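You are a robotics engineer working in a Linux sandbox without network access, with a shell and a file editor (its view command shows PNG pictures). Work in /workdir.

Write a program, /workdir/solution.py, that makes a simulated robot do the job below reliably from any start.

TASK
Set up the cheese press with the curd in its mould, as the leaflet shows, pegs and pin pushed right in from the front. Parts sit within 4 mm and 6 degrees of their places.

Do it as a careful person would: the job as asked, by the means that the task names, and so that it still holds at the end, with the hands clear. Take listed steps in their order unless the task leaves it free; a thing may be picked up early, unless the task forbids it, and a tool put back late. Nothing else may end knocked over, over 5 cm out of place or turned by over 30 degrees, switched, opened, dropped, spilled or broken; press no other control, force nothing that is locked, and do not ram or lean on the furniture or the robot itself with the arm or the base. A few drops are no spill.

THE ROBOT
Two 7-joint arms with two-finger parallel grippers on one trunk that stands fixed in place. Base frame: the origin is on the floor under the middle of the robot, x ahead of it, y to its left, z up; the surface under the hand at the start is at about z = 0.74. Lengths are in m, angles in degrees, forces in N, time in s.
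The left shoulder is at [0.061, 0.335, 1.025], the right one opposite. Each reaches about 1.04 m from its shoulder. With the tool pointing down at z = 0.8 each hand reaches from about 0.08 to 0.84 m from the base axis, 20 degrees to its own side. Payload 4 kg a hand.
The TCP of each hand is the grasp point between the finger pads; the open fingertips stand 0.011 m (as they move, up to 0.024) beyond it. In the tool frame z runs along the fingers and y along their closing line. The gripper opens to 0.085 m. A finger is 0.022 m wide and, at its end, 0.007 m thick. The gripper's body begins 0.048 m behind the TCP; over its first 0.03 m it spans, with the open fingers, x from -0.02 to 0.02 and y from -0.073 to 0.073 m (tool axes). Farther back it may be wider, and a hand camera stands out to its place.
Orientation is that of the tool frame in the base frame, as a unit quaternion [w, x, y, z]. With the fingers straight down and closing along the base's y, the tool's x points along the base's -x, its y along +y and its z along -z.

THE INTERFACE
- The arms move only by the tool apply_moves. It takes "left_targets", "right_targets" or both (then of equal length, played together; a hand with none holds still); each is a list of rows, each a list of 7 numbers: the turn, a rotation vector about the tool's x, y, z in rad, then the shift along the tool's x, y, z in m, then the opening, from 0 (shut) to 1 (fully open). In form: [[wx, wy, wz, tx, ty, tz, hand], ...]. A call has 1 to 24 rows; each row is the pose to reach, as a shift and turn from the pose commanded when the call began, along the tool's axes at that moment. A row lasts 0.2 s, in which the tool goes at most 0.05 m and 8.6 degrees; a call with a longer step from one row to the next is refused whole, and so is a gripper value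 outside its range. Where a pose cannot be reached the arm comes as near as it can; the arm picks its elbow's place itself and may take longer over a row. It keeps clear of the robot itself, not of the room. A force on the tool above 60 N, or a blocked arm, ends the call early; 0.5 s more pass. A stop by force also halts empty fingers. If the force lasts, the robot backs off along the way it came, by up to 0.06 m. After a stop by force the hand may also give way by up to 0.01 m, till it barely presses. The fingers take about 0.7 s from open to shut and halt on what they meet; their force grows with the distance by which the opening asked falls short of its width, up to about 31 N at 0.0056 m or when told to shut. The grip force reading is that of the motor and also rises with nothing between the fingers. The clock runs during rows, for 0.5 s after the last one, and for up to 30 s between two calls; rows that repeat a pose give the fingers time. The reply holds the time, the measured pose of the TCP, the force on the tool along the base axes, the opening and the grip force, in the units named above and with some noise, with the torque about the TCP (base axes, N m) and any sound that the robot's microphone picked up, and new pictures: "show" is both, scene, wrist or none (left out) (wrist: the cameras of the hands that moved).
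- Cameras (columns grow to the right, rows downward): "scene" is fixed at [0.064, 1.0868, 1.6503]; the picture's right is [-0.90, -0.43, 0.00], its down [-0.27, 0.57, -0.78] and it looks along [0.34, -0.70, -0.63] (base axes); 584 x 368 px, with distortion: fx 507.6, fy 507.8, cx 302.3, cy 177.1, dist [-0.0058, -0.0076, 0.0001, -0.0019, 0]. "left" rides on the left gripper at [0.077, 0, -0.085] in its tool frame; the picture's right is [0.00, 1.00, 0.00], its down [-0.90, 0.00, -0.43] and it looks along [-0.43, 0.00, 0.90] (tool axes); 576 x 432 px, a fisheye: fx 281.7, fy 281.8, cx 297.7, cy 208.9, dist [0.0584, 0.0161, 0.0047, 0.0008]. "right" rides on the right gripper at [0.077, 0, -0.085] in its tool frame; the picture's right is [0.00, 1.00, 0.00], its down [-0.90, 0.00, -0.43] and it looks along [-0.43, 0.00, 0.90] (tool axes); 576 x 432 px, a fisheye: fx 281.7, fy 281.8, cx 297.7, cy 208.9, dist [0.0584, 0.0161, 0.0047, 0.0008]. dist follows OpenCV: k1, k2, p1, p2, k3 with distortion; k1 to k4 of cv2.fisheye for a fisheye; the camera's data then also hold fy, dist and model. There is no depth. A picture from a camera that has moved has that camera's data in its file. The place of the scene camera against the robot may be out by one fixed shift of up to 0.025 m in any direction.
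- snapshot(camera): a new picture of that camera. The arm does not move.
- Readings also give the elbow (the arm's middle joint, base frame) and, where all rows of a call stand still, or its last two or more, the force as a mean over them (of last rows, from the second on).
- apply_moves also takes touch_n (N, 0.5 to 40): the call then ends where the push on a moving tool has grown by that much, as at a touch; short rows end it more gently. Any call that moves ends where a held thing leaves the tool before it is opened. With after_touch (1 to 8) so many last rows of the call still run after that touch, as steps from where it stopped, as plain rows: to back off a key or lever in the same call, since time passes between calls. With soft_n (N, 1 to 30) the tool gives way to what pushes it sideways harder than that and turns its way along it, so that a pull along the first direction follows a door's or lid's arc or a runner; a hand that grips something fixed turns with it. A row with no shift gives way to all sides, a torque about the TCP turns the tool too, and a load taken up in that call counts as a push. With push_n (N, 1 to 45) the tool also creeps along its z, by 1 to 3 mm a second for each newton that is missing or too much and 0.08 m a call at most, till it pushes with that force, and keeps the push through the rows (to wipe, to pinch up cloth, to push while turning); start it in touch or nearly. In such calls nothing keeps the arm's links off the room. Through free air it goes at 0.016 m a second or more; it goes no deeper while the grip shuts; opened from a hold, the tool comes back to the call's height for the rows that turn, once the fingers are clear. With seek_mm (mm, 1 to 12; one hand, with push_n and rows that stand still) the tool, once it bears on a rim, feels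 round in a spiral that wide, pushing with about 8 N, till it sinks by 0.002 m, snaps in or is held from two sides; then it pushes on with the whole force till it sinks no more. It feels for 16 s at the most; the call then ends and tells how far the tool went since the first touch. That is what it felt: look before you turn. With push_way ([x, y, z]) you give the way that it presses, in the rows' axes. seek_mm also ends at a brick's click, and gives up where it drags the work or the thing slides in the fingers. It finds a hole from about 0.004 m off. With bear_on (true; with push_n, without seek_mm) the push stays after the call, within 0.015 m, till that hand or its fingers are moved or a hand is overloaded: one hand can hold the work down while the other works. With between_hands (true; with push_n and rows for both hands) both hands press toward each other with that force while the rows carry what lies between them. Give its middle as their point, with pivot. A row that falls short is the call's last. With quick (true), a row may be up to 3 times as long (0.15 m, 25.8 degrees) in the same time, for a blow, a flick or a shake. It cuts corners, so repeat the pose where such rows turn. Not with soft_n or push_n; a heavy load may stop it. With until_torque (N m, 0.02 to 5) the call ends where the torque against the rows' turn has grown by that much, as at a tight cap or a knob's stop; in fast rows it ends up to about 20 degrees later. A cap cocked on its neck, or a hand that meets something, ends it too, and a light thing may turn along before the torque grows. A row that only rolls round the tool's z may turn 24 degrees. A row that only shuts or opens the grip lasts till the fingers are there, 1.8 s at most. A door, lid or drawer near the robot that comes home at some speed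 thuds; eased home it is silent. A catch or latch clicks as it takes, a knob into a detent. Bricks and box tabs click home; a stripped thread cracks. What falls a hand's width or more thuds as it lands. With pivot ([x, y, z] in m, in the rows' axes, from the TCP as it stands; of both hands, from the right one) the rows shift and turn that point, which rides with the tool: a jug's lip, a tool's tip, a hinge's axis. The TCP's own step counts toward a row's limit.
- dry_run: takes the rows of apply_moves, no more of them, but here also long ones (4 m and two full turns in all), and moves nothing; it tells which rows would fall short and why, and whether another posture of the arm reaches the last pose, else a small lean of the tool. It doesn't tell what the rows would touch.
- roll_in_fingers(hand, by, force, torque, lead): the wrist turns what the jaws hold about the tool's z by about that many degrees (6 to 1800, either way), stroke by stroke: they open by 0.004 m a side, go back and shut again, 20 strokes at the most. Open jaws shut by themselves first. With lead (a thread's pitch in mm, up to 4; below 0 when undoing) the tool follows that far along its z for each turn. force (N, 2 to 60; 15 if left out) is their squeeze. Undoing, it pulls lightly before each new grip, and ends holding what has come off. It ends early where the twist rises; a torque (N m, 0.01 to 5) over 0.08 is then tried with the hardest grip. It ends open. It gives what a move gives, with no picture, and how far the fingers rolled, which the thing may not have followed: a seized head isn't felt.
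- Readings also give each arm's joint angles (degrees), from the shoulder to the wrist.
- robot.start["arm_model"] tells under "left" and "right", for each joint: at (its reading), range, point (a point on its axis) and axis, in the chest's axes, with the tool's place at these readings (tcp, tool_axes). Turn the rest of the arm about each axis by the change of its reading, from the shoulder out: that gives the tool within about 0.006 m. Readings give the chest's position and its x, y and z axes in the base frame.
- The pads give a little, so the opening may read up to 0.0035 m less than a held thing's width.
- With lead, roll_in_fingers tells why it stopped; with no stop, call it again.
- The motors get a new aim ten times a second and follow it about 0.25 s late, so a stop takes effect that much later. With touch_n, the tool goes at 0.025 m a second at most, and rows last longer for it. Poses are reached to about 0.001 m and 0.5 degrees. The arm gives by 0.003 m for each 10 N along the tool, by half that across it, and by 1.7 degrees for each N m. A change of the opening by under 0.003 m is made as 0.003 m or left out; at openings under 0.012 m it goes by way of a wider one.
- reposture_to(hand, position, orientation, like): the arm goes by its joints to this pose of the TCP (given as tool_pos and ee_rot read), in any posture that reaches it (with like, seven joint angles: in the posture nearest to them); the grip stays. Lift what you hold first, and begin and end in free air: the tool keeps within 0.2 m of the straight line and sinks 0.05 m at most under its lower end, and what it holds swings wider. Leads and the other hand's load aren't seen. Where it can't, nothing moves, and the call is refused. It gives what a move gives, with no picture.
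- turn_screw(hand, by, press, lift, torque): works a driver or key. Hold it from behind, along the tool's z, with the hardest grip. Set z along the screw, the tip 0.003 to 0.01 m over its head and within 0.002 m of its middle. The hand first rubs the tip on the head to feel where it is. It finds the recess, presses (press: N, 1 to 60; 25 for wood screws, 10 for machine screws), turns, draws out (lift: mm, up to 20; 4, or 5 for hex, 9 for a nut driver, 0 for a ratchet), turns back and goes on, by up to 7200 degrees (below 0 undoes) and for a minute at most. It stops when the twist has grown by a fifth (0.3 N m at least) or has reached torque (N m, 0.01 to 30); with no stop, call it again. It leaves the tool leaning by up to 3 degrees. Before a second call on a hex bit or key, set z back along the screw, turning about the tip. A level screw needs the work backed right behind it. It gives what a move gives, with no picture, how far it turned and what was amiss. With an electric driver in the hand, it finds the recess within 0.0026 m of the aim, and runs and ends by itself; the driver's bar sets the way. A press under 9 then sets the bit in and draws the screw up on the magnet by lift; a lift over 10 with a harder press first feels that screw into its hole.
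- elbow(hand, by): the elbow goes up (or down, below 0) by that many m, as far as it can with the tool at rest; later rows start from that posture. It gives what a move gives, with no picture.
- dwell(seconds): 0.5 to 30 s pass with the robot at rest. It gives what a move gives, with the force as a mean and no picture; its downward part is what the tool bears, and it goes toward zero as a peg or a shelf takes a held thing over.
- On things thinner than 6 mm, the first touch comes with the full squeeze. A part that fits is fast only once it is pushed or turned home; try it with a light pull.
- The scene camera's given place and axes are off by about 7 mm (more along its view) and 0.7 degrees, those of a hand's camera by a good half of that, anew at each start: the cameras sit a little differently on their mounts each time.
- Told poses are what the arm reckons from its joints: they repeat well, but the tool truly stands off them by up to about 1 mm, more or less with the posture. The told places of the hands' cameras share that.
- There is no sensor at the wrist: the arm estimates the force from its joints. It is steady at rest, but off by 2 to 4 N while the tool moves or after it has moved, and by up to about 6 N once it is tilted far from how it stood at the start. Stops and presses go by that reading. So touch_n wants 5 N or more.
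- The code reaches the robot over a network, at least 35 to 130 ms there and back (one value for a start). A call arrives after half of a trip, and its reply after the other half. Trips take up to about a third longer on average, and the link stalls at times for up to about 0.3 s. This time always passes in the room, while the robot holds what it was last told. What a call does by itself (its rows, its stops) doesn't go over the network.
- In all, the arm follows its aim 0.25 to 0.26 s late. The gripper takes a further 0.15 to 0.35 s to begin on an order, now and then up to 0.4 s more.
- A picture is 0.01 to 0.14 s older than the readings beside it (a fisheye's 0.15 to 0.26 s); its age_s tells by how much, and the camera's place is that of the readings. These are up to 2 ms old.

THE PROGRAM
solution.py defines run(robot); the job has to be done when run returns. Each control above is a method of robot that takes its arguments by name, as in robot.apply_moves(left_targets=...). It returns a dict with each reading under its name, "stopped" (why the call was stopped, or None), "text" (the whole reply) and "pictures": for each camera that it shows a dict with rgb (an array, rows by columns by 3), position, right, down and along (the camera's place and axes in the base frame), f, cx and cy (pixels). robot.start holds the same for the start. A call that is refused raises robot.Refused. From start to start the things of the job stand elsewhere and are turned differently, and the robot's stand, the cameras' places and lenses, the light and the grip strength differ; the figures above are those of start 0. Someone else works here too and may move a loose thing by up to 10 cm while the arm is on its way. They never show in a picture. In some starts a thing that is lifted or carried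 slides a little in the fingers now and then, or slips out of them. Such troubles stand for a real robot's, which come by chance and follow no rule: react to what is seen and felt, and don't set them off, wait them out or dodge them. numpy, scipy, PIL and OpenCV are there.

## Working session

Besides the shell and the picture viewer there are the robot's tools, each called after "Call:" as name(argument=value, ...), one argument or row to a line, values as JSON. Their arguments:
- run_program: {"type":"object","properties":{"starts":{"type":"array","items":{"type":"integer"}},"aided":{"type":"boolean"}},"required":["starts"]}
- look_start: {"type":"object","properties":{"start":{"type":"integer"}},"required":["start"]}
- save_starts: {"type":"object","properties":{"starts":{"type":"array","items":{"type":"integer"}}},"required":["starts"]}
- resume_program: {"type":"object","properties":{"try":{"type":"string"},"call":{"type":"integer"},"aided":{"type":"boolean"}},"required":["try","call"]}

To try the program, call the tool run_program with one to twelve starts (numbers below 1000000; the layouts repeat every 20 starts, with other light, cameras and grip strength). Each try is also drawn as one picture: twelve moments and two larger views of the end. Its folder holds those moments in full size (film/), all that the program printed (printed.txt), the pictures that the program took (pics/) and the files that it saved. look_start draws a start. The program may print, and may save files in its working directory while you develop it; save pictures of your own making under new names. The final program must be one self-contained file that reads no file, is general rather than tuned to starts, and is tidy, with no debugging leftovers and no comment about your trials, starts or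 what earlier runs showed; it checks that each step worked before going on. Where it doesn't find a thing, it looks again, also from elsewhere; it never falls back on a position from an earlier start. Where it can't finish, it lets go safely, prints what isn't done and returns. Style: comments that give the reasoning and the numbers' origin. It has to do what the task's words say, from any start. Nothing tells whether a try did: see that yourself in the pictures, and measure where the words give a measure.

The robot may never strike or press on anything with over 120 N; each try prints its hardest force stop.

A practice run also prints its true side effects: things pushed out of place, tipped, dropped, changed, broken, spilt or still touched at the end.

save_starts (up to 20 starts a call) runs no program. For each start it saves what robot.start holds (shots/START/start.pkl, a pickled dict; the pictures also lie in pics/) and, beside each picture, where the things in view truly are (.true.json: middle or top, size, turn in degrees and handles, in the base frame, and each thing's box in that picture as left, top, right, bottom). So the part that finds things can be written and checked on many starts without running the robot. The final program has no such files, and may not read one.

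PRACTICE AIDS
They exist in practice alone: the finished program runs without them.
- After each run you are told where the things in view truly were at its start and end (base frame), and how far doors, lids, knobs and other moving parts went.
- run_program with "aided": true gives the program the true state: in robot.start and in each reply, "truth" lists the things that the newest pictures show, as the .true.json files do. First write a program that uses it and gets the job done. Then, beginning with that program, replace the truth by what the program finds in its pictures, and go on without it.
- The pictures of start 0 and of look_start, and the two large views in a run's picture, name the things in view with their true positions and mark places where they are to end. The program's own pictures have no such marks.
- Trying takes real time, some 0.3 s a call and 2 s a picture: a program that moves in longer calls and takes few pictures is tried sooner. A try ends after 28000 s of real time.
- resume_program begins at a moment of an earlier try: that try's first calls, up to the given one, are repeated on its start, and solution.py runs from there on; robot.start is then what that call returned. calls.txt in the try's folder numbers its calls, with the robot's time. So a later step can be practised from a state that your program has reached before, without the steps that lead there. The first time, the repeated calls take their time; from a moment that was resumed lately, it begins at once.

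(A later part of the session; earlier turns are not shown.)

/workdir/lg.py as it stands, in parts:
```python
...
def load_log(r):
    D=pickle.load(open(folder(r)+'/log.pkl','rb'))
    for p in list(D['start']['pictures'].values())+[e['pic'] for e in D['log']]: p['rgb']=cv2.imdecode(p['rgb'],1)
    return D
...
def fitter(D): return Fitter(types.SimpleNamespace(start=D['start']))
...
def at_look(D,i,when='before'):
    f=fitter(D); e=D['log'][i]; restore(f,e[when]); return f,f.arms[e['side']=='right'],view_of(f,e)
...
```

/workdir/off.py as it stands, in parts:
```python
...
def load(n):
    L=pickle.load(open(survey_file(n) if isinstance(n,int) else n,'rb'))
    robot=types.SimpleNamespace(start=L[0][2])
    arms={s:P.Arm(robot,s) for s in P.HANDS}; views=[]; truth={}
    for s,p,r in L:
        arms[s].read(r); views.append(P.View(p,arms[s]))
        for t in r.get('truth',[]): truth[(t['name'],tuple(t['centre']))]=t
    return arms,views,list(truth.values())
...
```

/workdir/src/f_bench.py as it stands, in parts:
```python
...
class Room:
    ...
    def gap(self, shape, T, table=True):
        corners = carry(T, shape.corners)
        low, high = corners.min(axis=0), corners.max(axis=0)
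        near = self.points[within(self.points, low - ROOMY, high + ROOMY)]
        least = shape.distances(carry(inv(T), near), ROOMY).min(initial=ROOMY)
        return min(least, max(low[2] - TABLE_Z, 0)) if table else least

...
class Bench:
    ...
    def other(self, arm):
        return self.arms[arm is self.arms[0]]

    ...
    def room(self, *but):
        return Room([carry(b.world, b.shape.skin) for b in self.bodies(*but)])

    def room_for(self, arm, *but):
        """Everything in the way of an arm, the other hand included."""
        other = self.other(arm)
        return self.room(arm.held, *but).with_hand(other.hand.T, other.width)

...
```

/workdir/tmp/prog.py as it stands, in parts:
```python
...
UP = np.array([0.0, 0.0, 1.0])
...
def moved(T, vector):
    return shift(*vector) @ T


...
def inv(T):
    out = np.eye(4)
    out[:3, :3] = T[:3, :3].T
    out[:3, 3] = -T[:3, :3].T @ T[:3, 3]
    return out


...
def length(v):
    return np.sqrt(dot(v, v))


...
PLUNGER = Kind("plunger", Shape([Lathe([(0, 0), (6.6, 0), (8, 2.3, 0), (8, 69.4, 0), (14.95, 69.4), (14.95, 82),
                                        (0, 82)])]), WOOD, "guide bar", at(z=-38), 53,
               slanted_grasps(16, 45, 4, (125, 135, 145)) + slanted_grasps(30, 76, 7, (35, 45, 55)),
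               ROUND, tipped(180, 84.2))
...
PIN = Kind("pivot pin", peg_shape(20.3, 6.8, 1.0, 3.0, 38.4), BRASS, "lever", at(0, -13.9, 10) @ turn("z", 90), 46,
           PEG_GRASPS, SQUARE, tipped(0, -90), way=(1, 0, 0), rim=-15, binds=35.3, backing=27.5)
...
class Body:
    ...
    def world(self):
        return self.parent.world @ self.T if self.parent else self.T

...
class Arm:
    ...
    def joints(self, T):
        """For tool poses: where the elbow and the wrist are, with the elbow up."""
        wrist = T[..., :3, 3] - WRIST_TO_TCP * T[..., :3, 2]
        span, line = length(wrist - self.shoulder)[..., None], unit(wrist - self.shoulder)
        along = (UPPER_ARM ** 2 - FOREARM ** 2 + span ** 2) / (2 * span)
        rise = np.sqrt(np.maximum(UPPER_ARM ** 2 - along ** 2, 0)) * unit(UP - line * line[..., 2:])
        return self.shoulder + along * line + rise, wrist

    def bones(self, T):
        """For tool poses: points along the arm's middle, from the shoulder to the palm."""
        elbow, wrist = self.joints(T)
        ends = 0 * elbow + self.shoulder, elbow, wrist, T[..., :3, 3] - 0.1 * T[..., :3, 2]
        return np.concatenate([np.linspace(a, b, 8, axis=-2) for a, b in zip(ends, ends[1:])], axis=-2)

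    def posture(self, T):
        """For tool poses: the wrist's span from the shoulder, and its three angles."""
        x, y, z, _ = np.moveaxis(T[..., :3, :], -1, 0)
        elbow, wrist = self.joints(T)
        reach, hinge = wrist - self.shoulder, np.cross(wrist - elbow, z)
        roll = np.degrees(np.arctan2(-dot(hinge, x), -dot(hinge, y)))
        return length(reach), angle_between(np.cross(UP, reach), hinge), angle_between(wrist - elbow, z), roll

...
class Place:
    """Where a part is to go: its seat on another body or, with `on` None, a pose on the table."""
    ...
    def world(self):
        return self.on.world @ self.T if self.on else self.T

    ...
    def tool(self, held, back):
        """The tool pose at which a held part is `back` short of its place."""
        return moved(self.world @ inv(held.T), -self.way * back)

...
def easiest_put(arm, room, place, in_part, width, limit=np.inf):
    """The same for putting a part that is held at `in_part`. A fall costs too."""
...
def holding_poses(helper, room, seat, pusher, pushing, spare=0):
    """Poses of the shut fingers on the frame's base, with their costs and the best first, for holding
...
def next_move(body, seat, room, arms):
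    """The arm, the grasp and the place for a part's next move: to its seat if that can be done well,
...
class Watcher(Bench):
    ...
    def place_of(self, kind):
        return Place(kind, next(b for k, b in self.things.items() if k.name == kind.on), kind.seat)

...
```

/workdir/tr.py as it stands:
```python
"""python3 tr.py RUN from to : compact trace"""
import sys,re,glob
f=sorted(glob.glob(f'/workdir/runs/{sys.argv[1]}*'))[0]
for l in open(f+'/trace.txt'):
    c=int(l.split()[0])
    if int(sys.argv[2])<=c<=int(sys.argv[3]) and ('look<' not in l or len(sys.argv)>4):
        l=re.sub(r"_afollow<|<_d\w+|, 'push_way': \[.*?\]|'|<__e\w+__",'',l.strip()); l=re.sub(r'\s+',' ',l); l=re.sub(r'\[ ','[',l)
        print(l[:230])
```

```bash
cd /workdir; export OMP_NUM_THREADS=1 OPENBLAS_NUM_THREADS=1 PYTHONPATH=$PYTHONPATH:/workdir:/workdir/tmp; python3 tr.py 045_start57 281 332; echo; python3 tr.py 045_start54 246 284; grep -n "^4[45][089] " runs/045_start57/calls.txt | cut -c1-300
```

```text
281 t=506 r travel<press_held_down 18 [65.7 -381.3 302.6] pos [425.3 -139. 817.7] F [-1.4, 0.8, -0.5] w 0.0 g 32.2
283 t=508 r move<press_held_down 8 [10.3 -0. 28.2] {touch_n: 7.0} pos [425.5 -139.5 787.6] F [-1.9, 2.0, 0.4] w 0.0 g 31.8
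284 t=510 r press_held_down<put 8 [0. 0. 0.] {push_n: 45, bear_on: True} pos [425.8 -139. 786.1] F [-9.7, -3.2, 45.6] w 0.0 g 32.9
285 t=513 r press_held_down<put 8 [0.8 3.8 -0.3] {push_n: 45, bear_on: True} pos [425.6 -139.1 786.1] F [-5.3, 0.6, 46.0] w 0.0 g 32.6
286 t=515 r press_held_down<put 8 [-0.1 2.4 0. ] {push_n: 45, bear_on: True} pos [425.5 -139.1 786.1] F [-3.1, 0.8, 44.8] w 0.0 g 32.9
287 t=516 l move<line_up<push_in 1 [-11.8 -0.5 7.7] pos [406.9 -16.3 939.9] F [1.7, -0.7, 0.1] w 14.0 g 43.0
289 t=518 l move<line_up<push_in 1 [0. -0.3 0.6] pos [407.3 -17. 939.2] F [2.2, -0.9, -0.7] w 14.0 g 43.4
290 t=520 l move<push_in 6 [-9.7 0.1 5.6] {touch_n: 7.0} pos [417. -15.2 939.4] F [0.1, 1.2, 0.0] w 14.0 g 42.7
291 t=520 l move<stroke<push_in 1 [0.9 -0. -0.5] pos [417. -15.2 939.5] F [0.0, 1.3, -0.2] w 14.0 g 42.5
292 t=522 l move<stroke<push_in 4 [-5.2 0. 3. ] pos [417.2 -15.3 939.6] F [-8.9, 2.9, 2.4] w 14.0 g 42.6
293 t=523 l move<stroke<push_in 2 [-2.2 0. 1.2] pos [420.5 -15. 939.7] F [-9.1, 2.4, 2.2] w 14.0 g 43.1
294 t=524 l move<stroke<push_in 2 [-2.2 0. 1.2] pos [421.5 -14.6 939.5] F [-10.4, 2.2, 2.9] w 14.0 g 42.9
295 t=524 l move<stroke<push_in 2 [-2.2 0. 1.2] pos [423. -14.6 939.8] F [-12.4, 2.7, 2.9] w 14.0 g 43.3
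296 t=526 l move<stroke<push_in 2 [-2.2 0. 1.2] pos [425.7 -14.3 939.7] F [-12.1, 3.0, 2.8] w 14.0 g 42.7
297 t=526 l move<stroke<push_in 2 [-2.2 0. 1.2] pos [428.1 -13.9 939.8] F [-11.1, 2.2, 2.9] w 14.0 g 42.5
298 t=527 l move<stroke<push_in 1 [6.5 -0.1 -3.7] pos [428. -13.9 939.4] F [0.5, 1.9, 0.5] w 14.0 g 43.2
300 t=529 l move<stroke<push_in 1 [0. 0.2 -0. ] pos [428. -13.8 939.4] F [3.5, 0.4, -1.0] w 14.0 g 43.0
301 t=530 l move<stroke<push_in 3 [-5.2 0. 3. ] pos [428.1 -13.8 939.7] F [-7.7, 1.8, 2.1] w 14.0 g 43.1
302 t=531 l move<stroke<push_in 2 [-2.2 0. 1.2] pos [428.5 -13.8 939.8] F [-11.0, 2.5, 2.9] w 14.0 g 43.1
303 t=532 l move<stroke<push_in 2 [-2.2 0. 1.2] pos [431.1 -13.4 939.7] F [-11.2, 1.8, 2.1] w 14.0 g 42.7
304 t=533 l move<stroke<push_in 2 [-2.2 0. 1.2] pos [432.8 -13.2 940.1] F [-11.6, 1.4, 0.7] w 14.0 g 43.0
305 t=534 l move<stroke<push_in 2 [-2.2 0. 1.2] pos [435.9 -12.9 940. ] F [-12.2, 1.5, -0.3] w 14.0 g 43.0
306 t=535 l move<stroke<push_in 2 [-2.2 0. 1.2] pos [438.8 -12.5 940. ] F [-11.4, 1.9, -0.3] w 14.0 g 43.1
307 t=536 l move<stroke<push_in 1 [6.8 -0. -3.9] pos [438.6 -12.4 939.5] F [1.9, 0.3, -2.3] w 14.0 g 43.1
309 t=538 l move<stroke<push_in 1 [0.1 0. 0.1] pos [438.5 -12.6 939.4] F [1.9, 0.1, -2.6] w 14.0 g 42.9
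310 t=540 l move<stroke<push_in 3 [-5.2 0. 3. ] pos [438.7 -12.5 939.8] F [-8.4, 1.0, -1.3] w 14.0 g 43.0
311 t=540 l move<stroke<push_in 2 [-2.2 0. 1.2] pos [439.9 -12.5 939.7] F [-11.0, 1.6, 0.2] w 14.0 g 42.8
312 t=541 l move<stroke<push_in 2 [-2.2 0. 1.2] pos [441. -12.2 940. ] F [-12.6, 2.0, 0.7] w 14.0 g 42.7
313 t=542 l move<stroke<push_in 2 [-2.2 0. 1.2] pos [441.2 -12.3 940.1] F [-17.0, 3.3, 1.4] w 14.0 g 42.6
314 t=543 l move<stroke<push_in 2 [-2.2 0. 1.2] pos [441.3 -12.3 940.3] F [-21.5, 3.4, 2.4] w 14.0 g 42.8
315 t=546 l move<stroke<push_in 8 [-13.3 0.3 8.5] pos [453.1 -11. 940.3] F [-26.7, 1.9, 5.9] w 14.0 g 42.8
316 t=546 l move<stroke<push_in 1 [3.6 -0. -2.1] pos [453. -11.1 940.1] F [-20.5, 1.5, 4.0] w 14.0 g 43.4
318 t=550 l set_fingers<put<advance 2 [0. 0. 0.] pos [453.2 -11.2 939.9] F [2.5, -1.5, -1.3] w 22.8 g 0.2
319 t=554 l move<withdraw<put 10 [50.8 -0.7 -28.5] pos [408.1 -17.5 937. ] F [2.0, 1.0, -0.1] w 22.8 g 0.2
320 t=556 r move<press_held_down 10 [-18.8 0. -51.7] pos [419.4 -140.9 818.7] F [-1.7, 0.0, -1.3] w 0.0 g 31.6
322 t=560 r travel<park<press_held_down 18 [242.8 109.5 -408.8] pos [359.6 -519.4 1119.6] F [-1.4, 1.1, -1.3] w 0.0 g 32.1
325 t=568 l travel<park<look_at 22 [-81.1 384.3 -106.6] pos [371.4 367.3 1068.2] F [2.3, 1.8, 0.0] w 22.8 g 0.1
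326 t=570 l travel<park<look_at 10 [-121. -96.3 -51. ] pos [356.6 520.4 1120.5] F [1.9, -0.3, -1.0] w 22.8 g 0.0
328 t=575 r travel<look_at<confirm 18 [110.1 -532.9 51.4] pos [469.8 12.8 1068.4] F [-1.3, 1.1, -1.5] w 0.0 g 31.9
331 t=580 r travel<look_at<confirm 17 [20.8 20.6 -0.2] pos [449.3 -7.9 1068.4] F [-1.4, 0.6, -0.9] w 0.0 g 31.8

247 t=478 r travel<press_held_down 18 [138. -420.4 305.9] pos [498. -100. 814.9] F [0.4, -0.4, 1.7] w 0.0 g 24.8
249 t=480 r move<press_held_down 8 [0. 0. 30.] {touch_n: 7.0} pos [498.1 -100.3 784.4] F [-1.1, 0.6, 1.0] w 0.0 g 25.0
250 t=482 r press_held_down<put 8 [0. 0. 0.] {push_n: 45, bear_on: True} pos [498.5 -99.9 783.9] F [-13.1, -4.7, 45.0] w 0.0 g 23.8
251 t=484 r press_held_down<put 8 [1.4 5.2 -0. ] {push_n: 45, bear_on: True} pos [498.3 -100. 783.9] F [-5.7, -2.5, 46.1] w 0.0 g 24.0
252 t=487 r press_held_down<put 8 [0.7 3. -0. ] {push_n: 45, bear_on: True} pos [498. -100. 783.9] F [-1.6, -1.5, 44.3] w 0.0 g 25.2
253 t=488 l move<line_up<push_in 1 [-11.4 -0.7 7.2] pos [501.1 120.3 940.6] F [-1.5, -0.3, 0.9] w 14.0 g 33.6
255 t=490 l move<line_up<push_in 1 [-0.7 0.1 -0. ] pos [501.7 120.8 939.9] F [-2.0, -1.0, 2.9] w 14.0 g 33.7
256 t=492 l move<push_in 6 [-9.7 0.1 5.6] {touch_n: 7.0} pos [511.6 120.2 940.2] F [-4.3, -1.0, 2.6] w 14.0 g 33.7
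257 t=493 l move<stroke<push_in 1 [1.3 -0. -0.8] pos [511.6 120.3 940.2] F [-0.3, -1.9, 0.8] w 14.0 g 33.8
258 t=494 l move<stroke<push_in 4 [-5.2 0.1 3. ] pos [514.7 120.1 940.6] F [-6.9, -0.4, 3.2] w 14.0 g 34.0
259 t=496 l move<stroke<push_in 2 [-2.2 0. 1.3] pos [515.9 120.2 940.4] F [-7.5, 0.2, 3.9] w 14.0 g 33.5
260 t=496 l move<stroke<push_in 2 [-2.2 0. 1.3] pos [518.9 120.1 940.5] F [-9.1, 0.6, 4.1] w 14.0 g 34.3
261 t=498 l move<stroke<push_in 2 [-2.2 0. 1.3] pos [520.8 119.9 940.5] F [-7.8, 0.5, 3.7] w 14.0 g 34.1
262 t=499 l move<stroke<push_in 2 [-2.2 0. 1.3] pos [524. 119.7 940.5] F [-9.1, 0.4, 3.3] w 14.0 g 33.8
263 t=499 l move<stroke<push_in 1 [3.2 -0. -1.8] pos [523.9 119.6 940.3] F [-2.3, -0.9, 1.2] w 14.0 g 34.3
265 t=502 l move<stroke<push_in 1 [-0.2 0. -0.2] pos [523.9 119.5 940.4] F [-1.8, -1.1, 0.5] w 14.0 g 34.0
266 t=503 l move<stroke<push_in 3 [-5.2 0. 3. ] pos [526.5 119.6 940.7] F [-8.5, 0.3, 2.7] w 14.0 g 33.3
267 t=504 l move<stroke<push_in 2 [-2.2 0. 1.3] pos [529.4 119.6 940.7] F [-7.0, -0.5, 3.6] w 14.0 g 33.8
268 t=505 l move<stroke<push_in 2 [-2.2 -0. 1.3] pos [531.7 119.6 940.5] F [-7.0, 0.8, 3.0] w 14.0 g 33.2
269 t=506 l move<stroke<push_in 2 [-2.2 0. 1.3] pos [534.3 119.4 940.5] F [-7.7, 0.0, 3.9] w 14.0 g 33.7
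270 t=507 l move<stroke<push_in 1 [2.8 0. -1.6] pos [534.2 119.4 940.4] F [-1.7, -0.4, 2.4] w 14.0 g 34.0
272 t=509 l move<stroke<push_in 1 [-0.1 0.2 -0. ] pos [534.4 119.3 940.8] F [-3.2, -0.9, 1.3] w 14.0 g 33.9
273 t=510 l move<stroke<push_in 4 [-5.2 0. 3. ] pos [535.4 119.2 941. ] F [-12.7, 0.1, 3.8] w 14.0 g 33.8
274 t=511 l move<stroke<push_in 2 [-2.2 0. 1.3] pos [535.6 119.1 941.1] F [-17.6, 1.1, 5.3] w 14.0 g 34.2
275 t=512 l move<stroke<push_in 2 [-2.2 0. 1.3] pos [535.8 119.1 941.2] F [-21.4, 0.9, 6.2] w 14.0 g 33.9
276 t=514 l move<stroke<push_in 2 [-2.2 0. 1.3] pos [541.3 118.5 941.1] F [-14.8, 0.5, 4.2] w 14.0 g 33.7
277 t=514 l move<stroke<push_in 1 [5.9 0. -3.4] pos [540.9 118.5 940.7] F [-2.7, -1.5, 1.7] w 14.0 g 33.5
279 t=517 l set_fingers<put<advance 2 [0. 0. 0.] pos [541.4 119.8 939.9] F [0.5, -0.8, 2.1] w 22.8 g 0.0
280 t=520 l move<withdraw<put 9 [44.7 1. -25.8] pos [489.1 121.4 940.7] F [-0.5, -0.6, 3.1] w 22.8 g 0.0
281 t=522 r move<press_held_down 10 [-0. -0. -55.] pos [490.1 -101.9 814. ] F [0.4, -0.9, -0.8] w 0.0 g 25.0
283 t=526 r travel<park<press_held_down 18 [421.3 118.5 -306.4] pos [360.4 -520. 1120.5] F [-0.1, 1.0, 1.1] w 0.0 g 25.1
440:440 799.1 s apply_moves
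448:448 815.2 s dry_run
449:449 820.2 s apply_moves
450:450 821.9 s apply_moves
458:458 827.8 s dry_run
459:459 828.4 s dry_run
```

```bash
cd /workdir; python3 tr.py 045_start51 327 365 | cut -c1-260; echo; python3 tr.py 045_start54 342 375
```

```text
328 t=574 l set_fingers<take 2 [0. 0. 0.] pos [454.3 97.8 943.1] F [-0.9, -1.1, 0.4] w 32.1 g 0.1
330 t=577 l travel<hover<take 12 [-56.6 -253.1 126.4] pos [550.1 -162.1 862.3] F [-2.5, 0.1, 0.8] w 32.1 g 0.0
332 t=579 l move<take 1 [-1.7 -0.4 1.2] pos [552.5 -162.2 863.4] F [-2.5, -1.1, -0.8] w 32.1 g 0.0
333 t=583 l move<take 18 [50.3 -0. 50.3] {touch_n: 7.0} pos [552. -162.5 791.7] F [0.1, 0.3, 1.4] w 32.1 g 0.0
335 t=585 l move<take 1 [0.2 0.1 0.4] pos [552.3 -162.6 790.8] F [-0.1, 0.2, 0.6] w 32.1 g 0.0
336 t=587 l set_fingers<grip<take 2 [0. 0. 0.] pos [552.2 -162.6 790.9] F [-0.2, 0.1, 0.7] w 16.0 g 18.7
337 t=590 l move<withdraw<take 12 [-50.3 0. -50.3] pos [552.1 -162.1 862. ] F [-2.1, 0.4, -0.1] w 16.0 g 17.5
339 dry left hand would fall short: row 22, 23, 24 (row 22: the arm would meet the other arm; short by 0.018 m and 9.0 degrees; no clear posture reaches the last pose from here; it does with the tool turned by [-11.0, -6.0, -8.0] 
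340 dry left hand would fall short: row 22, 23, 24 (row 22: the arm would meet the other arm; short by 0.024 m and 12.0 degrees; no clear posture reaches the last pose from here; it does with the tool turned by [-11.0, -6.0, -8.0]
341 dry left hand would fall short: row 21, 22, 23, 24 (row 21: the arm would meet the other arm; short by 0.01 m and 5.0 degrees; no clear posture reaches the last pose from here; it does with the tool turned by [-11.0, -6.0, -8.
342 dry left hand would fall short: row 21, 22, 23, 24 (row 21: the arm would meet the other arm; short by 0.013 m and 6.0 degrees; no clear posture reaches the last pose from here; it does with the tool turned by [-11.0, -6.0, -8
343 dry left hand would fall short: row 22, 23, 24 (row 22: the arm would meet the other arm; short by 0.017 m and 0.0 degrees; no clear posture reaches the last pose from here; it does with the tool turned by [-11.0, -6.0, -8.0] 
344 dry left hand would fall short: row 22, 23, 24 (row 22: the arm would meet the other arm; short by 0.017 m and 0.0 degrees; no clear posture reaches the last pose from here; it does with the tool turned by [-11.0, -6.0, -8.0] 
345 dry left hand would fall short: row 22, 23, 24 (row 22: the arm would meet the other arm; short by 0.017 m and 0.0 degrees; no clear posture reaches the last pose from here; it does with the tool turned by [-11.0, -6.0, -8.0] 
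346 dry left hand would fall short: row 22, 23, 24 (row 22: the arm would meet the other arm; short by 0.004 m and 0.0 degrees; no clear posture reaches the last pose from here; it does with the tool turned by [-11.0, -6.0, -8.0] 
349 t=598 l travel<bring<put 22 [162.1 -98.2 -101.7] pos [365.9 -261.2 818.5] F [-0.7, 0.1, 0.0] w 16.0 g 18.4
350 t=599 l travel<bring<put 2 [0. 0. 0.] pos [365.9 -261. 818.6] F [-0.8, 0.1, -0.1] w 16.0 g 17.8
352 t=601 l move<line_up<slide_in 1 [-9.5 0.5 7.5] pos [365.7 -259.6 806.7] F [0.8, -3.4, 0.4] w 16.0 g 17.8
353 t=606 l move<slide_in 22 [-32.4 -0. 26.8] {touch_n: 7.0} pos [366.2 -260.3 764. ] F [-1.3, -1.8, 0.4] w 16.0 g 18.0
355 t=609 l set_fingers<put<set_down 2 [0. 0. 0.] pos [365.9 -260.2 764. ] F [-1.6, -1.9, 0.5] w 24.8 g 0.2
356 t=611 l move<withdraw<put 10 [41.9 0. -34.6] pos [365.8 -260.2 819.3] F [-0.2, -1.5, -1.2] w 24.8 g 0.1
358 t=614 l set_fingers<take 2 [0. 0. 0.] pos [365.8 -260.2 819. ] F [-0.1, -1.7, -1.2] w 32.1 g 0.1
359 t=616 l travel<hover<take 5 [-6.3 5. 4.4] pos [361.8 -256.7 811. ] F [0.6, -3.0, -2.1] w 31.6 g 0.1
361 t=618 l move<take 1 [0.5 -0.4 0.3] pos [361.4 -257.6 810.9] F [0.0, -1.6, -1.7] w 31.6 g 0.1
362 t=620 l move<take 12 [-35.8 0. 29.2] {touch_n: 7.0} pos [361.5 -257.9 764.7] F [-0.8, -1.3, 1.5] w 31.6 g 0.1
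364 t=622 l move<take 1 [-0.2 0. -0.7] pos [361.7 -256.8 765.7] F [-0.9, -1.2, -0.3] w 31.6 g 0.0
365 t=624 l set_fingers<grip<take 2 [0. 0. 0.] pos [361.7 -256.8 765.8] F [-1.0, -1.1, -0.2] w 15.5 g 23.0

343 t=622 l set_fingers<take 2 [0. 0. 0.] pos [498.8 -26.9 939.2] F [-0.1, -1.1, 1.4] w 32.0 g 0.0
345 t=625 l travel<hover<take 11 [3.6 -256.7 86.5] pos [530. -284.7 864.3] F [-1.1, -0.4, 1.7] w 32.0 g 0.0
347 t=627 l move<take 1 [0.4 -1. 1.3] pos [529.6 -286.4 862.5] F [0.9, -1.1, 0.7] w 32.0 g 0.1
348 t=632 l move<take 18 [50.3 -0. 50.3] {touch_n: 7.0} pos [530.4 -286.2 791.4] F [-1.1, -1.6, 1.9] w 32.0 g 0.0
350 t=634 l move<take 1 [-0.3 0.2 -0.4] pos [530. -286.3 791.7] F [-0.3, -1.1, 1.9] w 32.0 g 0.1
351 t=635 l set_fingers<grip<take 2 [0. 0. 0.] pos [530. -286.2 792.6] F [-0.1, -1.0, 1.7] w 16.0 g 30.2
352 t=638 l move<withdraw<take 12 [-50.2 0. -50.2] pos [530.2 -285.2 863.2] F [-0.4, -1.0, 0.5] w 16.0 g 30.4
354 dry left hand would fall short: row 22, 23, 24 (row 22: the arm would meet the other arm; short by 0.017 m and 13.0 degrees; no clear posture reaches the last pose from here; it does with the tool turned by [-11.0, -6.0, -8.0]
355 dry left hand would fall short: row 22, 23, 24 (row 22: the arm would meet the other arm; short by 0.02 m and 15.0 degrees; no clear posture reaches the last pose from here; it does with the tool turned by [-11.0, -6.0, -8.0] 
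356 dry left hand would fall short: row 21, 22, 23, 24 (row 21: the arm would meet the other arm; short by 0.012 m and 9.0 degrees; no clear posture reaches the last pose from here; it does with the tool turned by [-11.0, -6.0, -8
357 dry left hand would fall short: row 21, 22, 23, 24 (row 21: the arm would meet the other arm; short by 0.012 m and 9.0 degrees; no clear posture reaches the last pose from here; it does with the tool turned by [-11.0, -6.0, -8
358 dry left hand would fall short: row 22, 23, 24 (row 22: the arm would meet the other arm; short by 0.02 m and 0.0 degrees; no clear posture reaches the last pose from here; it does with the tool turned by [-11.0, -6.0, -8.0] d
359 dry left hand would fall short: row 22, 23, 24 (row 22: the arm would meet the other arm; short by 0.02 m and 0.0 degrees; no clear posture reaches the last pose from here; it does with the tool turned by [-11.0, -6.0, -8.0] d
360 dry left hand would fall short: row 22, 23, 24 (row 22: the arm would meet the other arm; short by 0.02 m and 0.0 degrees; no clear posture reaches the last pose from here; it does with the tool turned by [-11.0, -6.0, -8.0] d
361 dry left hand would fall short: row 22, 23, 24 (row 22: the arm would meet the other arm; short by 0.007 m and 0.0 degrees; no clear posture reaches the last pose from here; it does with the tool turned by [-11.0, -6.0, -8.0] 
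364 t=645 l travel<bring<put 22 [-98.8 215.3 -121. ] pos [532.8 -264.4 1017.7] F [-0.2, -0.7, 0.5] w 5.6 g 0.1 stopped in row 9 (left hand): the held thing left the tool; the commanded pose is now the measured one [heard: thud]
367 t=652 l travel<park<look_at 22 [58.2 479.5 -199.1] pos [420.4 242. 1083.4] F [0.9, -2.3, 1.7] w 7.6 g 0.0
368 t=655 l travel<park<look_at 13 [-270.8 -68.5 -67.2] pos [360.4 520. 1118.8] F [-0.2, -3.4, 0.2] w 7.6 g 0.0
370 t=660 r travel<look_at<<lambda> 21 [176.5 -234.8 56.6] pos [535.2 -285.3 1063.4] F [0.2, 0.1, -1.5] w 0.0 g 25.2
373 t=665 r travel<look_at<<lambda> 17 [-21.4 -21.9 0.1] pos [564.9 -277.6 1063.3] F [-1.2, 1.6, -1.1] w 0.0 g 25.4
```

```bash
cd /workdir; export OMP_NUM_THREADS=1 OPENBLAS_NUM_THREADS=1 PYTHONPATH=$PYTHONPATH:/workdir:/workdir/tmp; python3 tr.py 045_start55 152 166; python3 lg.py 045_start56 | grep plunger; python3 tr.py 045_start56 356 378; python3 lg.py 045_start56 87 88 89 90 107 108 -s 1.6 -c 130,60,480,400
```

```text
152 t=301 l travel<hover<take 20 [-314.8 240.4 222.9] pos [442.9 500.7 813.2] F [1.2, 0.3, -2.1] w 69.2 g 0.0
154 t=303 l move<take 1 [-0.7 -1.7 0.2] pos [445.1 500.4 812.6] F [1.6, 0.8, -2.2] w 69.2 g 0.1
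155 t=306 l move<take 12 [0. 0. 45.] {touch_n: 7.0} pos [445.3 499.8 768.3] F [0.6, 0.7, -0.3] w 69.2 g 0.1
157 t=308 l move<take 1 [-0.9 0.9 0.2] pos [445. 501.3 768.2] F [0.9, 0.3, -0.3] w 69.2 g 0.0
158 t=310 l set_fingers<grip<take 2 [0. 0. 0.] pos [444.9 502.4 768.1] F [1.6, 0.1, -0.2] w 55.9 g 0.0
159 t=312 l set_fingers<grip<take 2 [0. 0. 0.] pos [444.2 501.5 768.1] F [1.4, -0.1, -1.1] w 49.1 g 6.4 stopped in row 2 (left hand): the held thing left the tool; the commanded pose is now the measured one
160 t=313 l move<withdraw<take 8 [0.1 0.1 -45.3] pos [444.3 501.3 787. ] F [0.0, -1.1, -2.1] w 49.1 g 0.1 stopped in row 4 (left hand): the held thing left the tool; the commanded pose is now the measured one
161 t=315 l move<withdraw<take 5 [-0.1 0.2 -26.4] pos [444.1 501. 813.5] F [-0.2, -0.6, -2.3] w 49.1 g 0.1
164 t=319 l travel<look_at<<lambda> 11 [21. -5.5 -250.4] pos [444.1 480.2 1063.8] F [0.6, -0.8, -0.6] w 49.1 g 0.1
plunger: 79r@334:hover 80r@337:take 81r@341:take 82r@345:sight 83r@348:sight 84r@351:confirm 85r@355:hover 86r@358:take 87r@362:take 88r@365:sight 89r@367:sight 90r@370:sight 91r@373:sight 92r@376:sight 93r@379:sight 94r@382:sight 95r@385:sight 96r@388:sight 97r@391:sight 98r@394:sight 99r@396:set_down 100r@399:sight 101r@402:sight 102r@405:confirm 103r@408:hover 104r@411:take 105r@415:take 106r@418:sight 107r@420:sight 108r@424:sight 109r@427:confirm 
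356 t=628 r move<take 1 [-1.3 -0.2 -0.2] pos [606.5 -249.9 815.6] F [-1.4, -2.1, 1.0] w 45.9 g 0.0
357 t=631 r move<take 12 [22. 0. 39.3] {touch_n: 7.0} pos [606.4 -248.9 770.6] F [-0.9, -2.2, 2.5] w 45.9 g 0.1
359 t=633 r move<take 1 [0.4 0.4 0.8] pos [607.1 -249.5 769.9] F [0.1, -0.9, 1.8] w 45.9 g 0.1
360 t=635 r set_fingers<grip<take 2 [0. 0. 0.] pos [607.2 -249.4 770. ] F [0.2, -0.9, 2.0] w 30.0 g 20.7
361 t=637 r move<withdraw<take 8 [-22. 0. -39.3] pos [606.4 -249. 814.7] F [0.1, -1.6, 1.2] w 30.0 g 20.3
364 t=642 r travel<bring<put 18 [176.6 -55.1 -332.6] pos [546.7 66.2 1019.5] F [-1.7, 2.7, 1.0] w 29.7 g 20.0
366 t=644 r move<line_up<slide_in 1 [-9.5 -0.2 7.2] pos [545.8 66.8 1008. ] F [-1.2, 4.5, 1.3] w 29.7 g 20.3
368 t=647 r move<line_up<slide_in 1 [-0.6 0.3 0.1] pos [546.2 66.6 1006.9] F [-1.1, 4.6, 1.0] w 29.7 g 19.8
369 t=649 r move<slide_in 22 [-34.9 0.2 24.1] {touch_n: 7.0} pos [546.7 66.3 1000.1] F [-0.3, 4.1, 1.1] w 29.7 g 20.1 stopped in row 8 (right hand): the force on the tool changed by as much as was asked; the commanded pose now lie
371 t=651 r move<withdraw<line_up 2 [6.2 -0.1 -4.2] pos [546.3 66.5 1006.9] F [0.3, 5.3, -0.6] w 29.7 g 20.2
372 t=652 r move<line_up<slide_in 1 [-0.1 -0.1 -0.1] pos [546.7 66.3 1007.9] F [0.9, 5.8, 0.1] w 29.7 g 20.3
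374 t=654 r move<line_up<slide_in 1 [0.9 -0.3 0.9] pos [545.9 66.8 1007.1] F [1.9, 5.5, -0.4] w 29.7 g 20.6
375 t=656 r move<slide_in 22 [-35. 0.3 24. ] {touch_n: 7.0} pos [545.5 67.9 1000.3] F [1.5, 5.6, 1.4] w 29.7 g 20.0 stopped in row 8 (right hand): the force on the tool changed by as much as was asked; the commanded pose now lies 
377 t=658 r move<withdraw<line_up 2 [6. -0.1 -4.1] pos [545.7 67.5 1007.6] F [0.8, 5.1, -0.5] w 29.7 g 20.2
378 t=659 r move<line_up<slide_in 1 [-1. 0.8 -1.4] pos [547.3 65.3 1007.6] F [0.8, 5.7, 0.4] w 29.7 g 20.3
```

View /workdir/tmp/a.png

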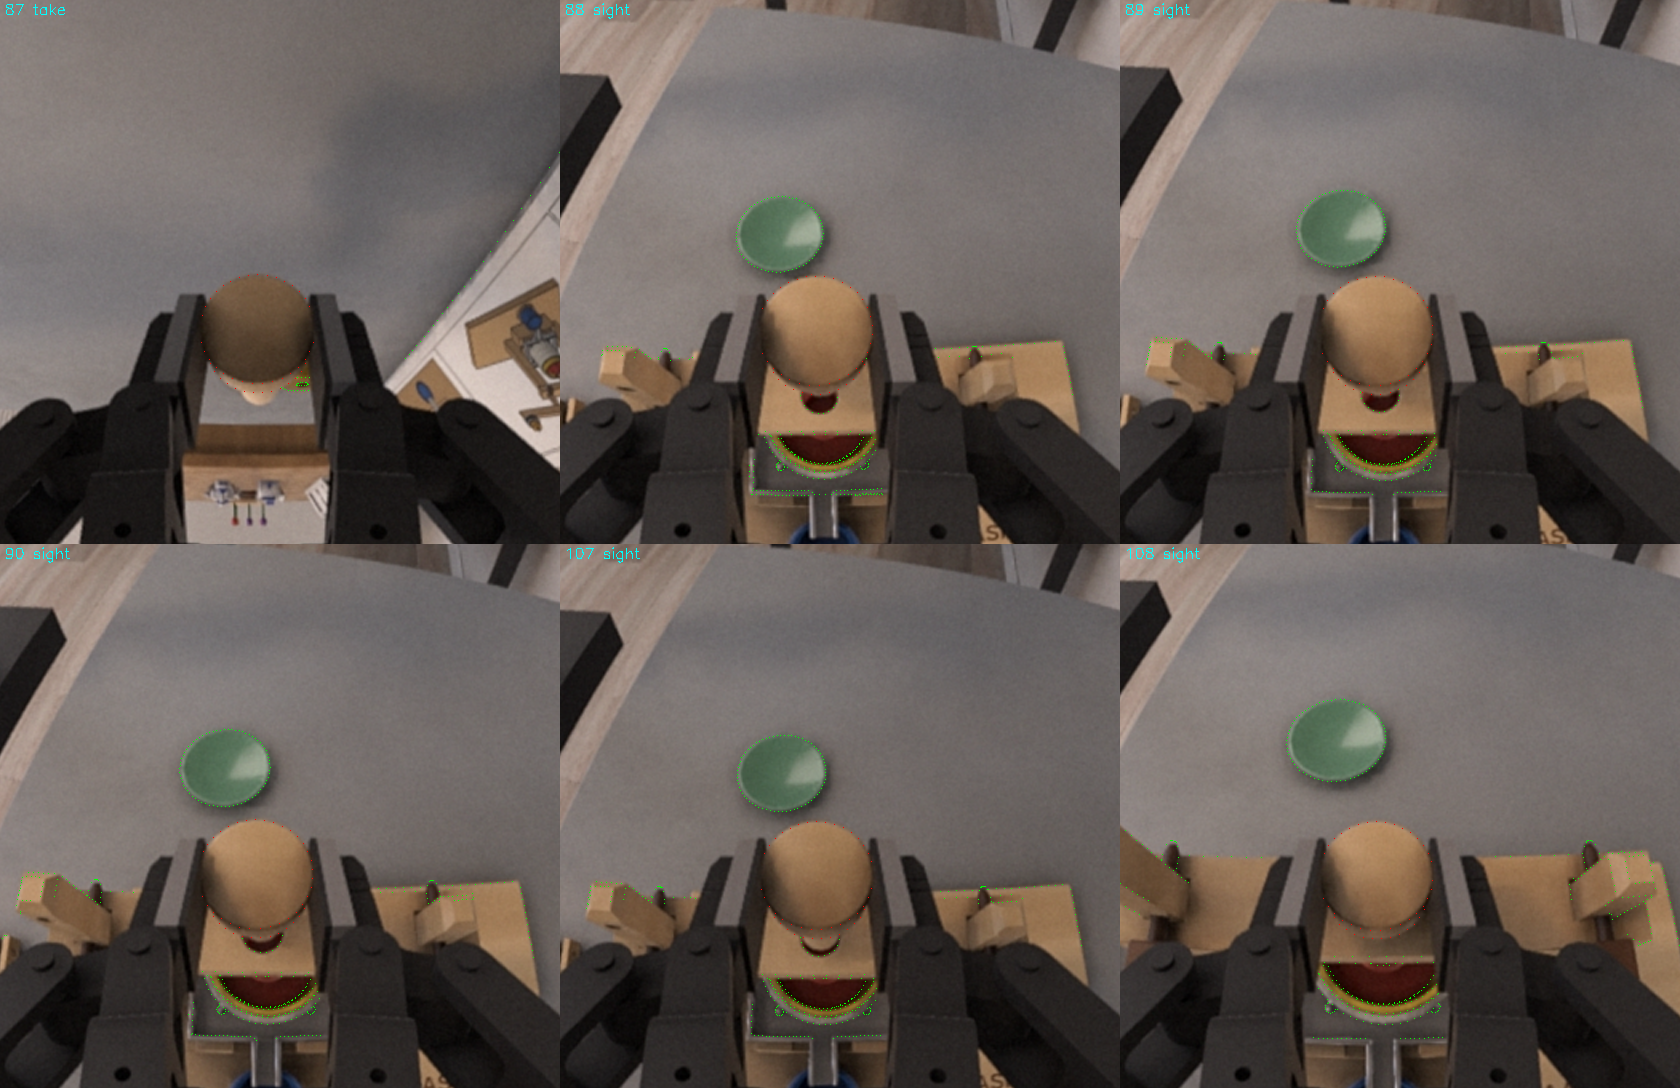

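```bash
cd /workdir; for r in runs/043_* runs/045_*; do echo -n "${r:5}: "; awk '/set_fingers<grip/ && / w (4[5-9]|5[5-6])\./ {f=1} f&&n<7 {for(i=1;i<=NF;i++) if($i=="w") printf "%s/%s%s ", $(i+1), $(i+3), (/left the tool/?"!":""); n++}' <(awk '/set_fingers<grip.* w 5[56]\.[0-9] g 0/ {f=1} f' $r/trace.txt); echo; done
```

```text
043_start22: 56.4/0.1 49.1/1.7 55.9/0.1 46.1/3.3 46.1/3.2 46.1/3.5 46.1/3.2 
043_start23: 56.8/0.1 49.3/1.4 56.0/0.2 48.5/1.6 48.0/1.4 48.0/1.6 48.0/1.7 
043_start27: 56.0/0.0 49.6/2.4 49.3/0.9 49.3/1.3 49.3/1.0 49.3/1.1 49.3/1.2 
043_start29: 56.4/0.0 49.2/2.0 48.8/1.3 48.8/1.2 48.8/0.5 48.8/1.3 48.8/1.0 
045_start50: 56.3/0.1 49.6/2.4 49.3/1.3 49.3/1.0 49.3/1.2 49.3/1.8 49.3/1.0 
045_start51: 56.8/0.0 49.6/1.6 56.4/0.1 48.4/1.9 48.4/1.3 48.4/1.8 48.4/1.3 
045_start52: 56.4/0.0 49.7/2.0 49.2/1.8 49.2/0.6 49.2/1.3 49.2/1.0 49.2/0.5 
045_start53: 56.0/0.0 47.3/3.0 47.3/2.3 47.3/2.3 47.3/2.7 47.3/2.7 47.3/2.1 
045_start54: 56.0/0.2 49.2/1.1! 55.6/0.0 48.8/1.9 48.4/2.0 48.4/1.1 48.4/1.8 
045_start55: 55.9/0.0 49.1/6.4! 49.1/0.1! 49.1/0.1 49.1/0.1 49.1/0.1 49.1/0.0 
045_start56: 55.6/0.1 49.1/2.9 49.1/0.8 49.1/1.6 49.1/1.5 49.1/1.9 49.1/1.4 
045_start57: 56.4/0.1 48.8/2.1 48.8/1.2 48.8/1.4 48.8/1.3 48.8/0.9 48.8/1.1 
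```

```bash
cd /workdir; export OMP_NUM_THREADS=1 OPENBLAS_NUM_THREADS=1 PYTHONPATH=$PYTHONPATH:/workdir:/workdir/tmp
cat > tmp/t11.py <<'EOF'
from lg import *
D=load_log('045_start57'); i=107
f,arm,v=at_look(D,i,'after'); h=f.other(arm); print(D['log'][i]['who'],D['log'][i]['call'])
place=f.place_of(PIN); 
_,k=easiest_put(arm,f.room_for(arm),place,inv(arm.held.T),14); place=Place(PIN,place.on,place.T@PIN.alike[k]); home=place.tool(arm.held,0)
for c,T in holding_poses(h,f.room(arm.held),place,arm,home,spare=4):
    G=moved(T,UP*.03)
    print(round(c,2),G[:3,3],T[:3,2],np.round(h.posture(G),2),length(h.bones(T)[:,None]-arm.bones(home)).min().round(3),length(h.bones(G)[:,None]-arm.bones(arm.aim)).min().round(3))
print(D['log'][i+1]['reply']['right_joint angles'],D['log'][i+1]['reply']['right_elbow'],D['log'][i+1]['reply']['right_tool_pos'])
e=D['log'][i+1]['before']['arms']['right']; print(h.joints(e['hand']),h.posture(e['hand']),e['hand'])
print(D['log'][i+1]['reply']['left_elbow'],arm.joints(arm.aim))
for r,i in (('045_start51',84),('045_start54',84)):
    D=load_log(r); f,arm,v=at_look(D,i-2); body=f.things[PLUNGER]; o=f.other(arm)
    a,g,p=next_move(body,f.place_of(PLUNGER),f.room(body),f.arms)
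    _,k=easiest_put(a,f.room(body),p,g.T,g.width); T=moved(p.world@PLUNGER.alike[k]@g.T,UP*p.standoff)
    d=length(a.bones(T)[:,None]-f.other(a).bones(f.other(a).home)); print(a.side,T[:3,3],a.joints(T),d.min(),np.unravel_index(d.argmin(),d.shape))
EOF
python3 tmp/t11.py
```

```text
take<_dtake<advance<_few 443
3.35 [ 0.4166 -0.0774  0.817 ] [ 0.3062 -0.1524 -0.9397] [  0.41  38.04  32.6  -71.37] 0.197 0.035
3.42 [ 0.3893 -0.0381  0.8147] [-0.  0. -1.] [   0.45    0.     38.89 -111.29] 0.181 0.068
3.46 [ 0.3921 -0.083   0.8147] [-0.  0. -1.] [  0.42   0.    36.02 123.83] 0.226 0.069
3.62 [ 0.413  -0.0366  0.817 ] [ 0.3413  0.0211 -0.9397] [  0.39  43.71  21.03 -93.54] 0.214 0.02
3.9 [0.3727 0.006  0.8167] [ 0.5724  0.0354 -0.8192] [  0.36  84.64  31.37 -36.34] 0.254 0.07
4.39 [ 0.3948 -0.1279  0.8147] [-0.  0. -1.] [ 0.4   0.   33.59 88.33] 0.27 0.068
4.42 [ 0.4194 -0.1223  0.817 ] [ 0.3062 -0.1524 -0.9397] [  0.38  42.89  28.41 -70.64] 0.236 0.025
6.72 [ 0.4544 -0.1173  0.8167] [ 0.5135 -0.2555 -0.8192] [  0.38  69.57  36.83 -39.06] 0.224 0.019
[80.7, -18.0, 94.1, 88.7, 17.8, 89.9, 13.7] [0.0519, -0.4542, 1.427] [0.3598, -0.521, 1.119]
(array([ 0.094 , -0.353 ,  1.4441]), array([ 0.3583, -0.5224,  1.4286])) (np.float64(0.534156024972965), np.float64(0.31710632662447713), np.float64(87.10747954604386), np.float64(-32.79750093865915)) [[ 1.      0.002   0.004   0.3595]
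 [ 0.002  -1.      0.004  -0.5212]
 [ 0.004  -0.004  -1.      1.1191]
 [ 0.      0.      0.      1.    ]]
[0.278, 0.44, 1.3681] (array([0.2181, 0.014 , 1.2469]), array([ 0.3426, -0.2411,  1.1122]))
left [ 0.3499 -0.4141  0.8182] (array([ 0.1091, -0.0436,  1.2006]), array([ 0.1421, -0.2942,  1.0138])) 0.0937006364123271 (np.int64(15), np.int64(0))
left [ 0.3499 -0.4141  0.8182] (array([ 0.1099, -0.0436,  1.2008]), array([ 0.1421, -0.2942,  1.0138])) 0.08973352064105733 (np.int64(15), np.int64(0))
```

```bash
cd /workdir; export OMP_NUM_THREADS=1 OPENBLAS_NUM_THREADS=1 PYTHONPATH=$PYTHONPATH:/workdir:/workdir/tmp; cat > tmp/t12.py <<'EOF'
from lg import *
import os
res=[];drift=[]
for r in sorted(glob.glob('/workdir/runs/04[35]_*')):
    D=pickle.load(open(r+'/log.pkl','rb'))
    for p in D['start']['pictures'].values(): p['rgb']=cv2.imdecode(p['rgb'],1)
    f=fitter(D)
    for i,e in enumerate(D['log']):
        a=f.arms[e['side']=='right']; o=f.other(a); T=e['before']['arms'][a.side]['hand']; To=e['before']['arms'][o.side]['hand']
        el,_=a.joints(T); drift.append((length(el-e['reply'][a.side+'_elbow']),r[-2:],i,e['step'],a.side,e['reply'][a.side+'_joint angles']))
        if gap(To,o.home)[0]<0.02:
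            d=length(a.bones(T)[:,None]-np.vstack([o.bones(To),To[:3,3]])); res.append((round(d.min(),3),r[-2:],i,e['step'],tuple(map(int,np.unravel_index(d.argmin(),d.shape)))))
for x in sorted(res)[:60:4]: print(x)
d=np.array([x[0] for x in drift]); print(np.percentile(d,[50,75,90,97,99,100]))
for x in sorted(drift)[::-1][:40:5]: print(x)
EOF
python3 tmp/t12.py
```

```text
(np.float64(0.155), '57', 68, 'right peg', (14, 1))
(np.float64(0.17), '52', 105, 'pivot pin', (13, 1))
(np.float64(0.179), '54', 74, 'right peg', (14, 1))
(np.float64(0.186), '57', 79, 'plunger', (15, 0))
(np.float64(0.191), '57', 59, 'left peg', (15, 1))
(np.float64(0.195), '27', 76, 'plunger', (15, 1))
(np.float64(0.2), '27', 77, 'plunger', (15, 0))
(np.float64(0.202), '54', 111, 'pivot pin', (14, 1))
(np.float64(0.204), '55', 71, 'left peg', (15, 0))
(np.float64(0.208), '29', 102, 'pivot pin', (15, 24))
(np.float64(0.21), '29', 103, 'pivot pin', (15, 24))
(np.float64(0.217), '23', 98, 'pivot pin', (14, 1))
(np.float64(0.23), '27', 67, 'right peg', (15, 1))
(np.float64(0.233), '56', 139, 'large weight', (15, 1))
(np.float64(0.236), '56', 141, 'large weight', (15, 1))
[0.041  0.0771 0.1403 0.2277 0.2338 0.2522]
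(np.float64(0.2522015358195813), '53', 88, 'plunger', 'right', [-39.1, 60.9, -69.6, 94.9, 2.7, 37.7, 76.8])
(np.float64(0.24104873745295416), '53', 86, 'plunger', 'right', [-40.2, 55.1, -73.1, 90.7, 0.2, 44.8, 73.8])
(np.float64(0.236386231412341), '57', 109, 'pivot pin', 'left', [-23.9, 36.3, -93.4, 113.4, 54.2, 71.9, 88.6])
(np.float64(0.2338724272719352), '29', 82, 'plunger', 'left', [-0.7, 80.9, -73.3, 67.0, 24.3, 44.2, 68.1])
(np.float64(0.23037498478623195), '52', 89, 'plunger', 'left', [-46.9, 82.6, -77.8, 61.1, 38.4, 74.6, 81.8])
(np.float64(0.22929247796883895), '51', 93, 'plunger', 'left', [13.8, 76.8, -63.1, 77.4, 16.3, 34.9, 72.6])
(np.float64(0.2290708180057045), '51', 117, 'plunger', 'left', [14.0, 77.1, -62.7, 77.8, 16.9, 33.8, 72.2])
(np.float64(0.2285096231856582), '51', 125, 'plunger', 'left', [14.7, 81.8, -61.2, 76.3, 18.1, 32.4, 75.2])
```

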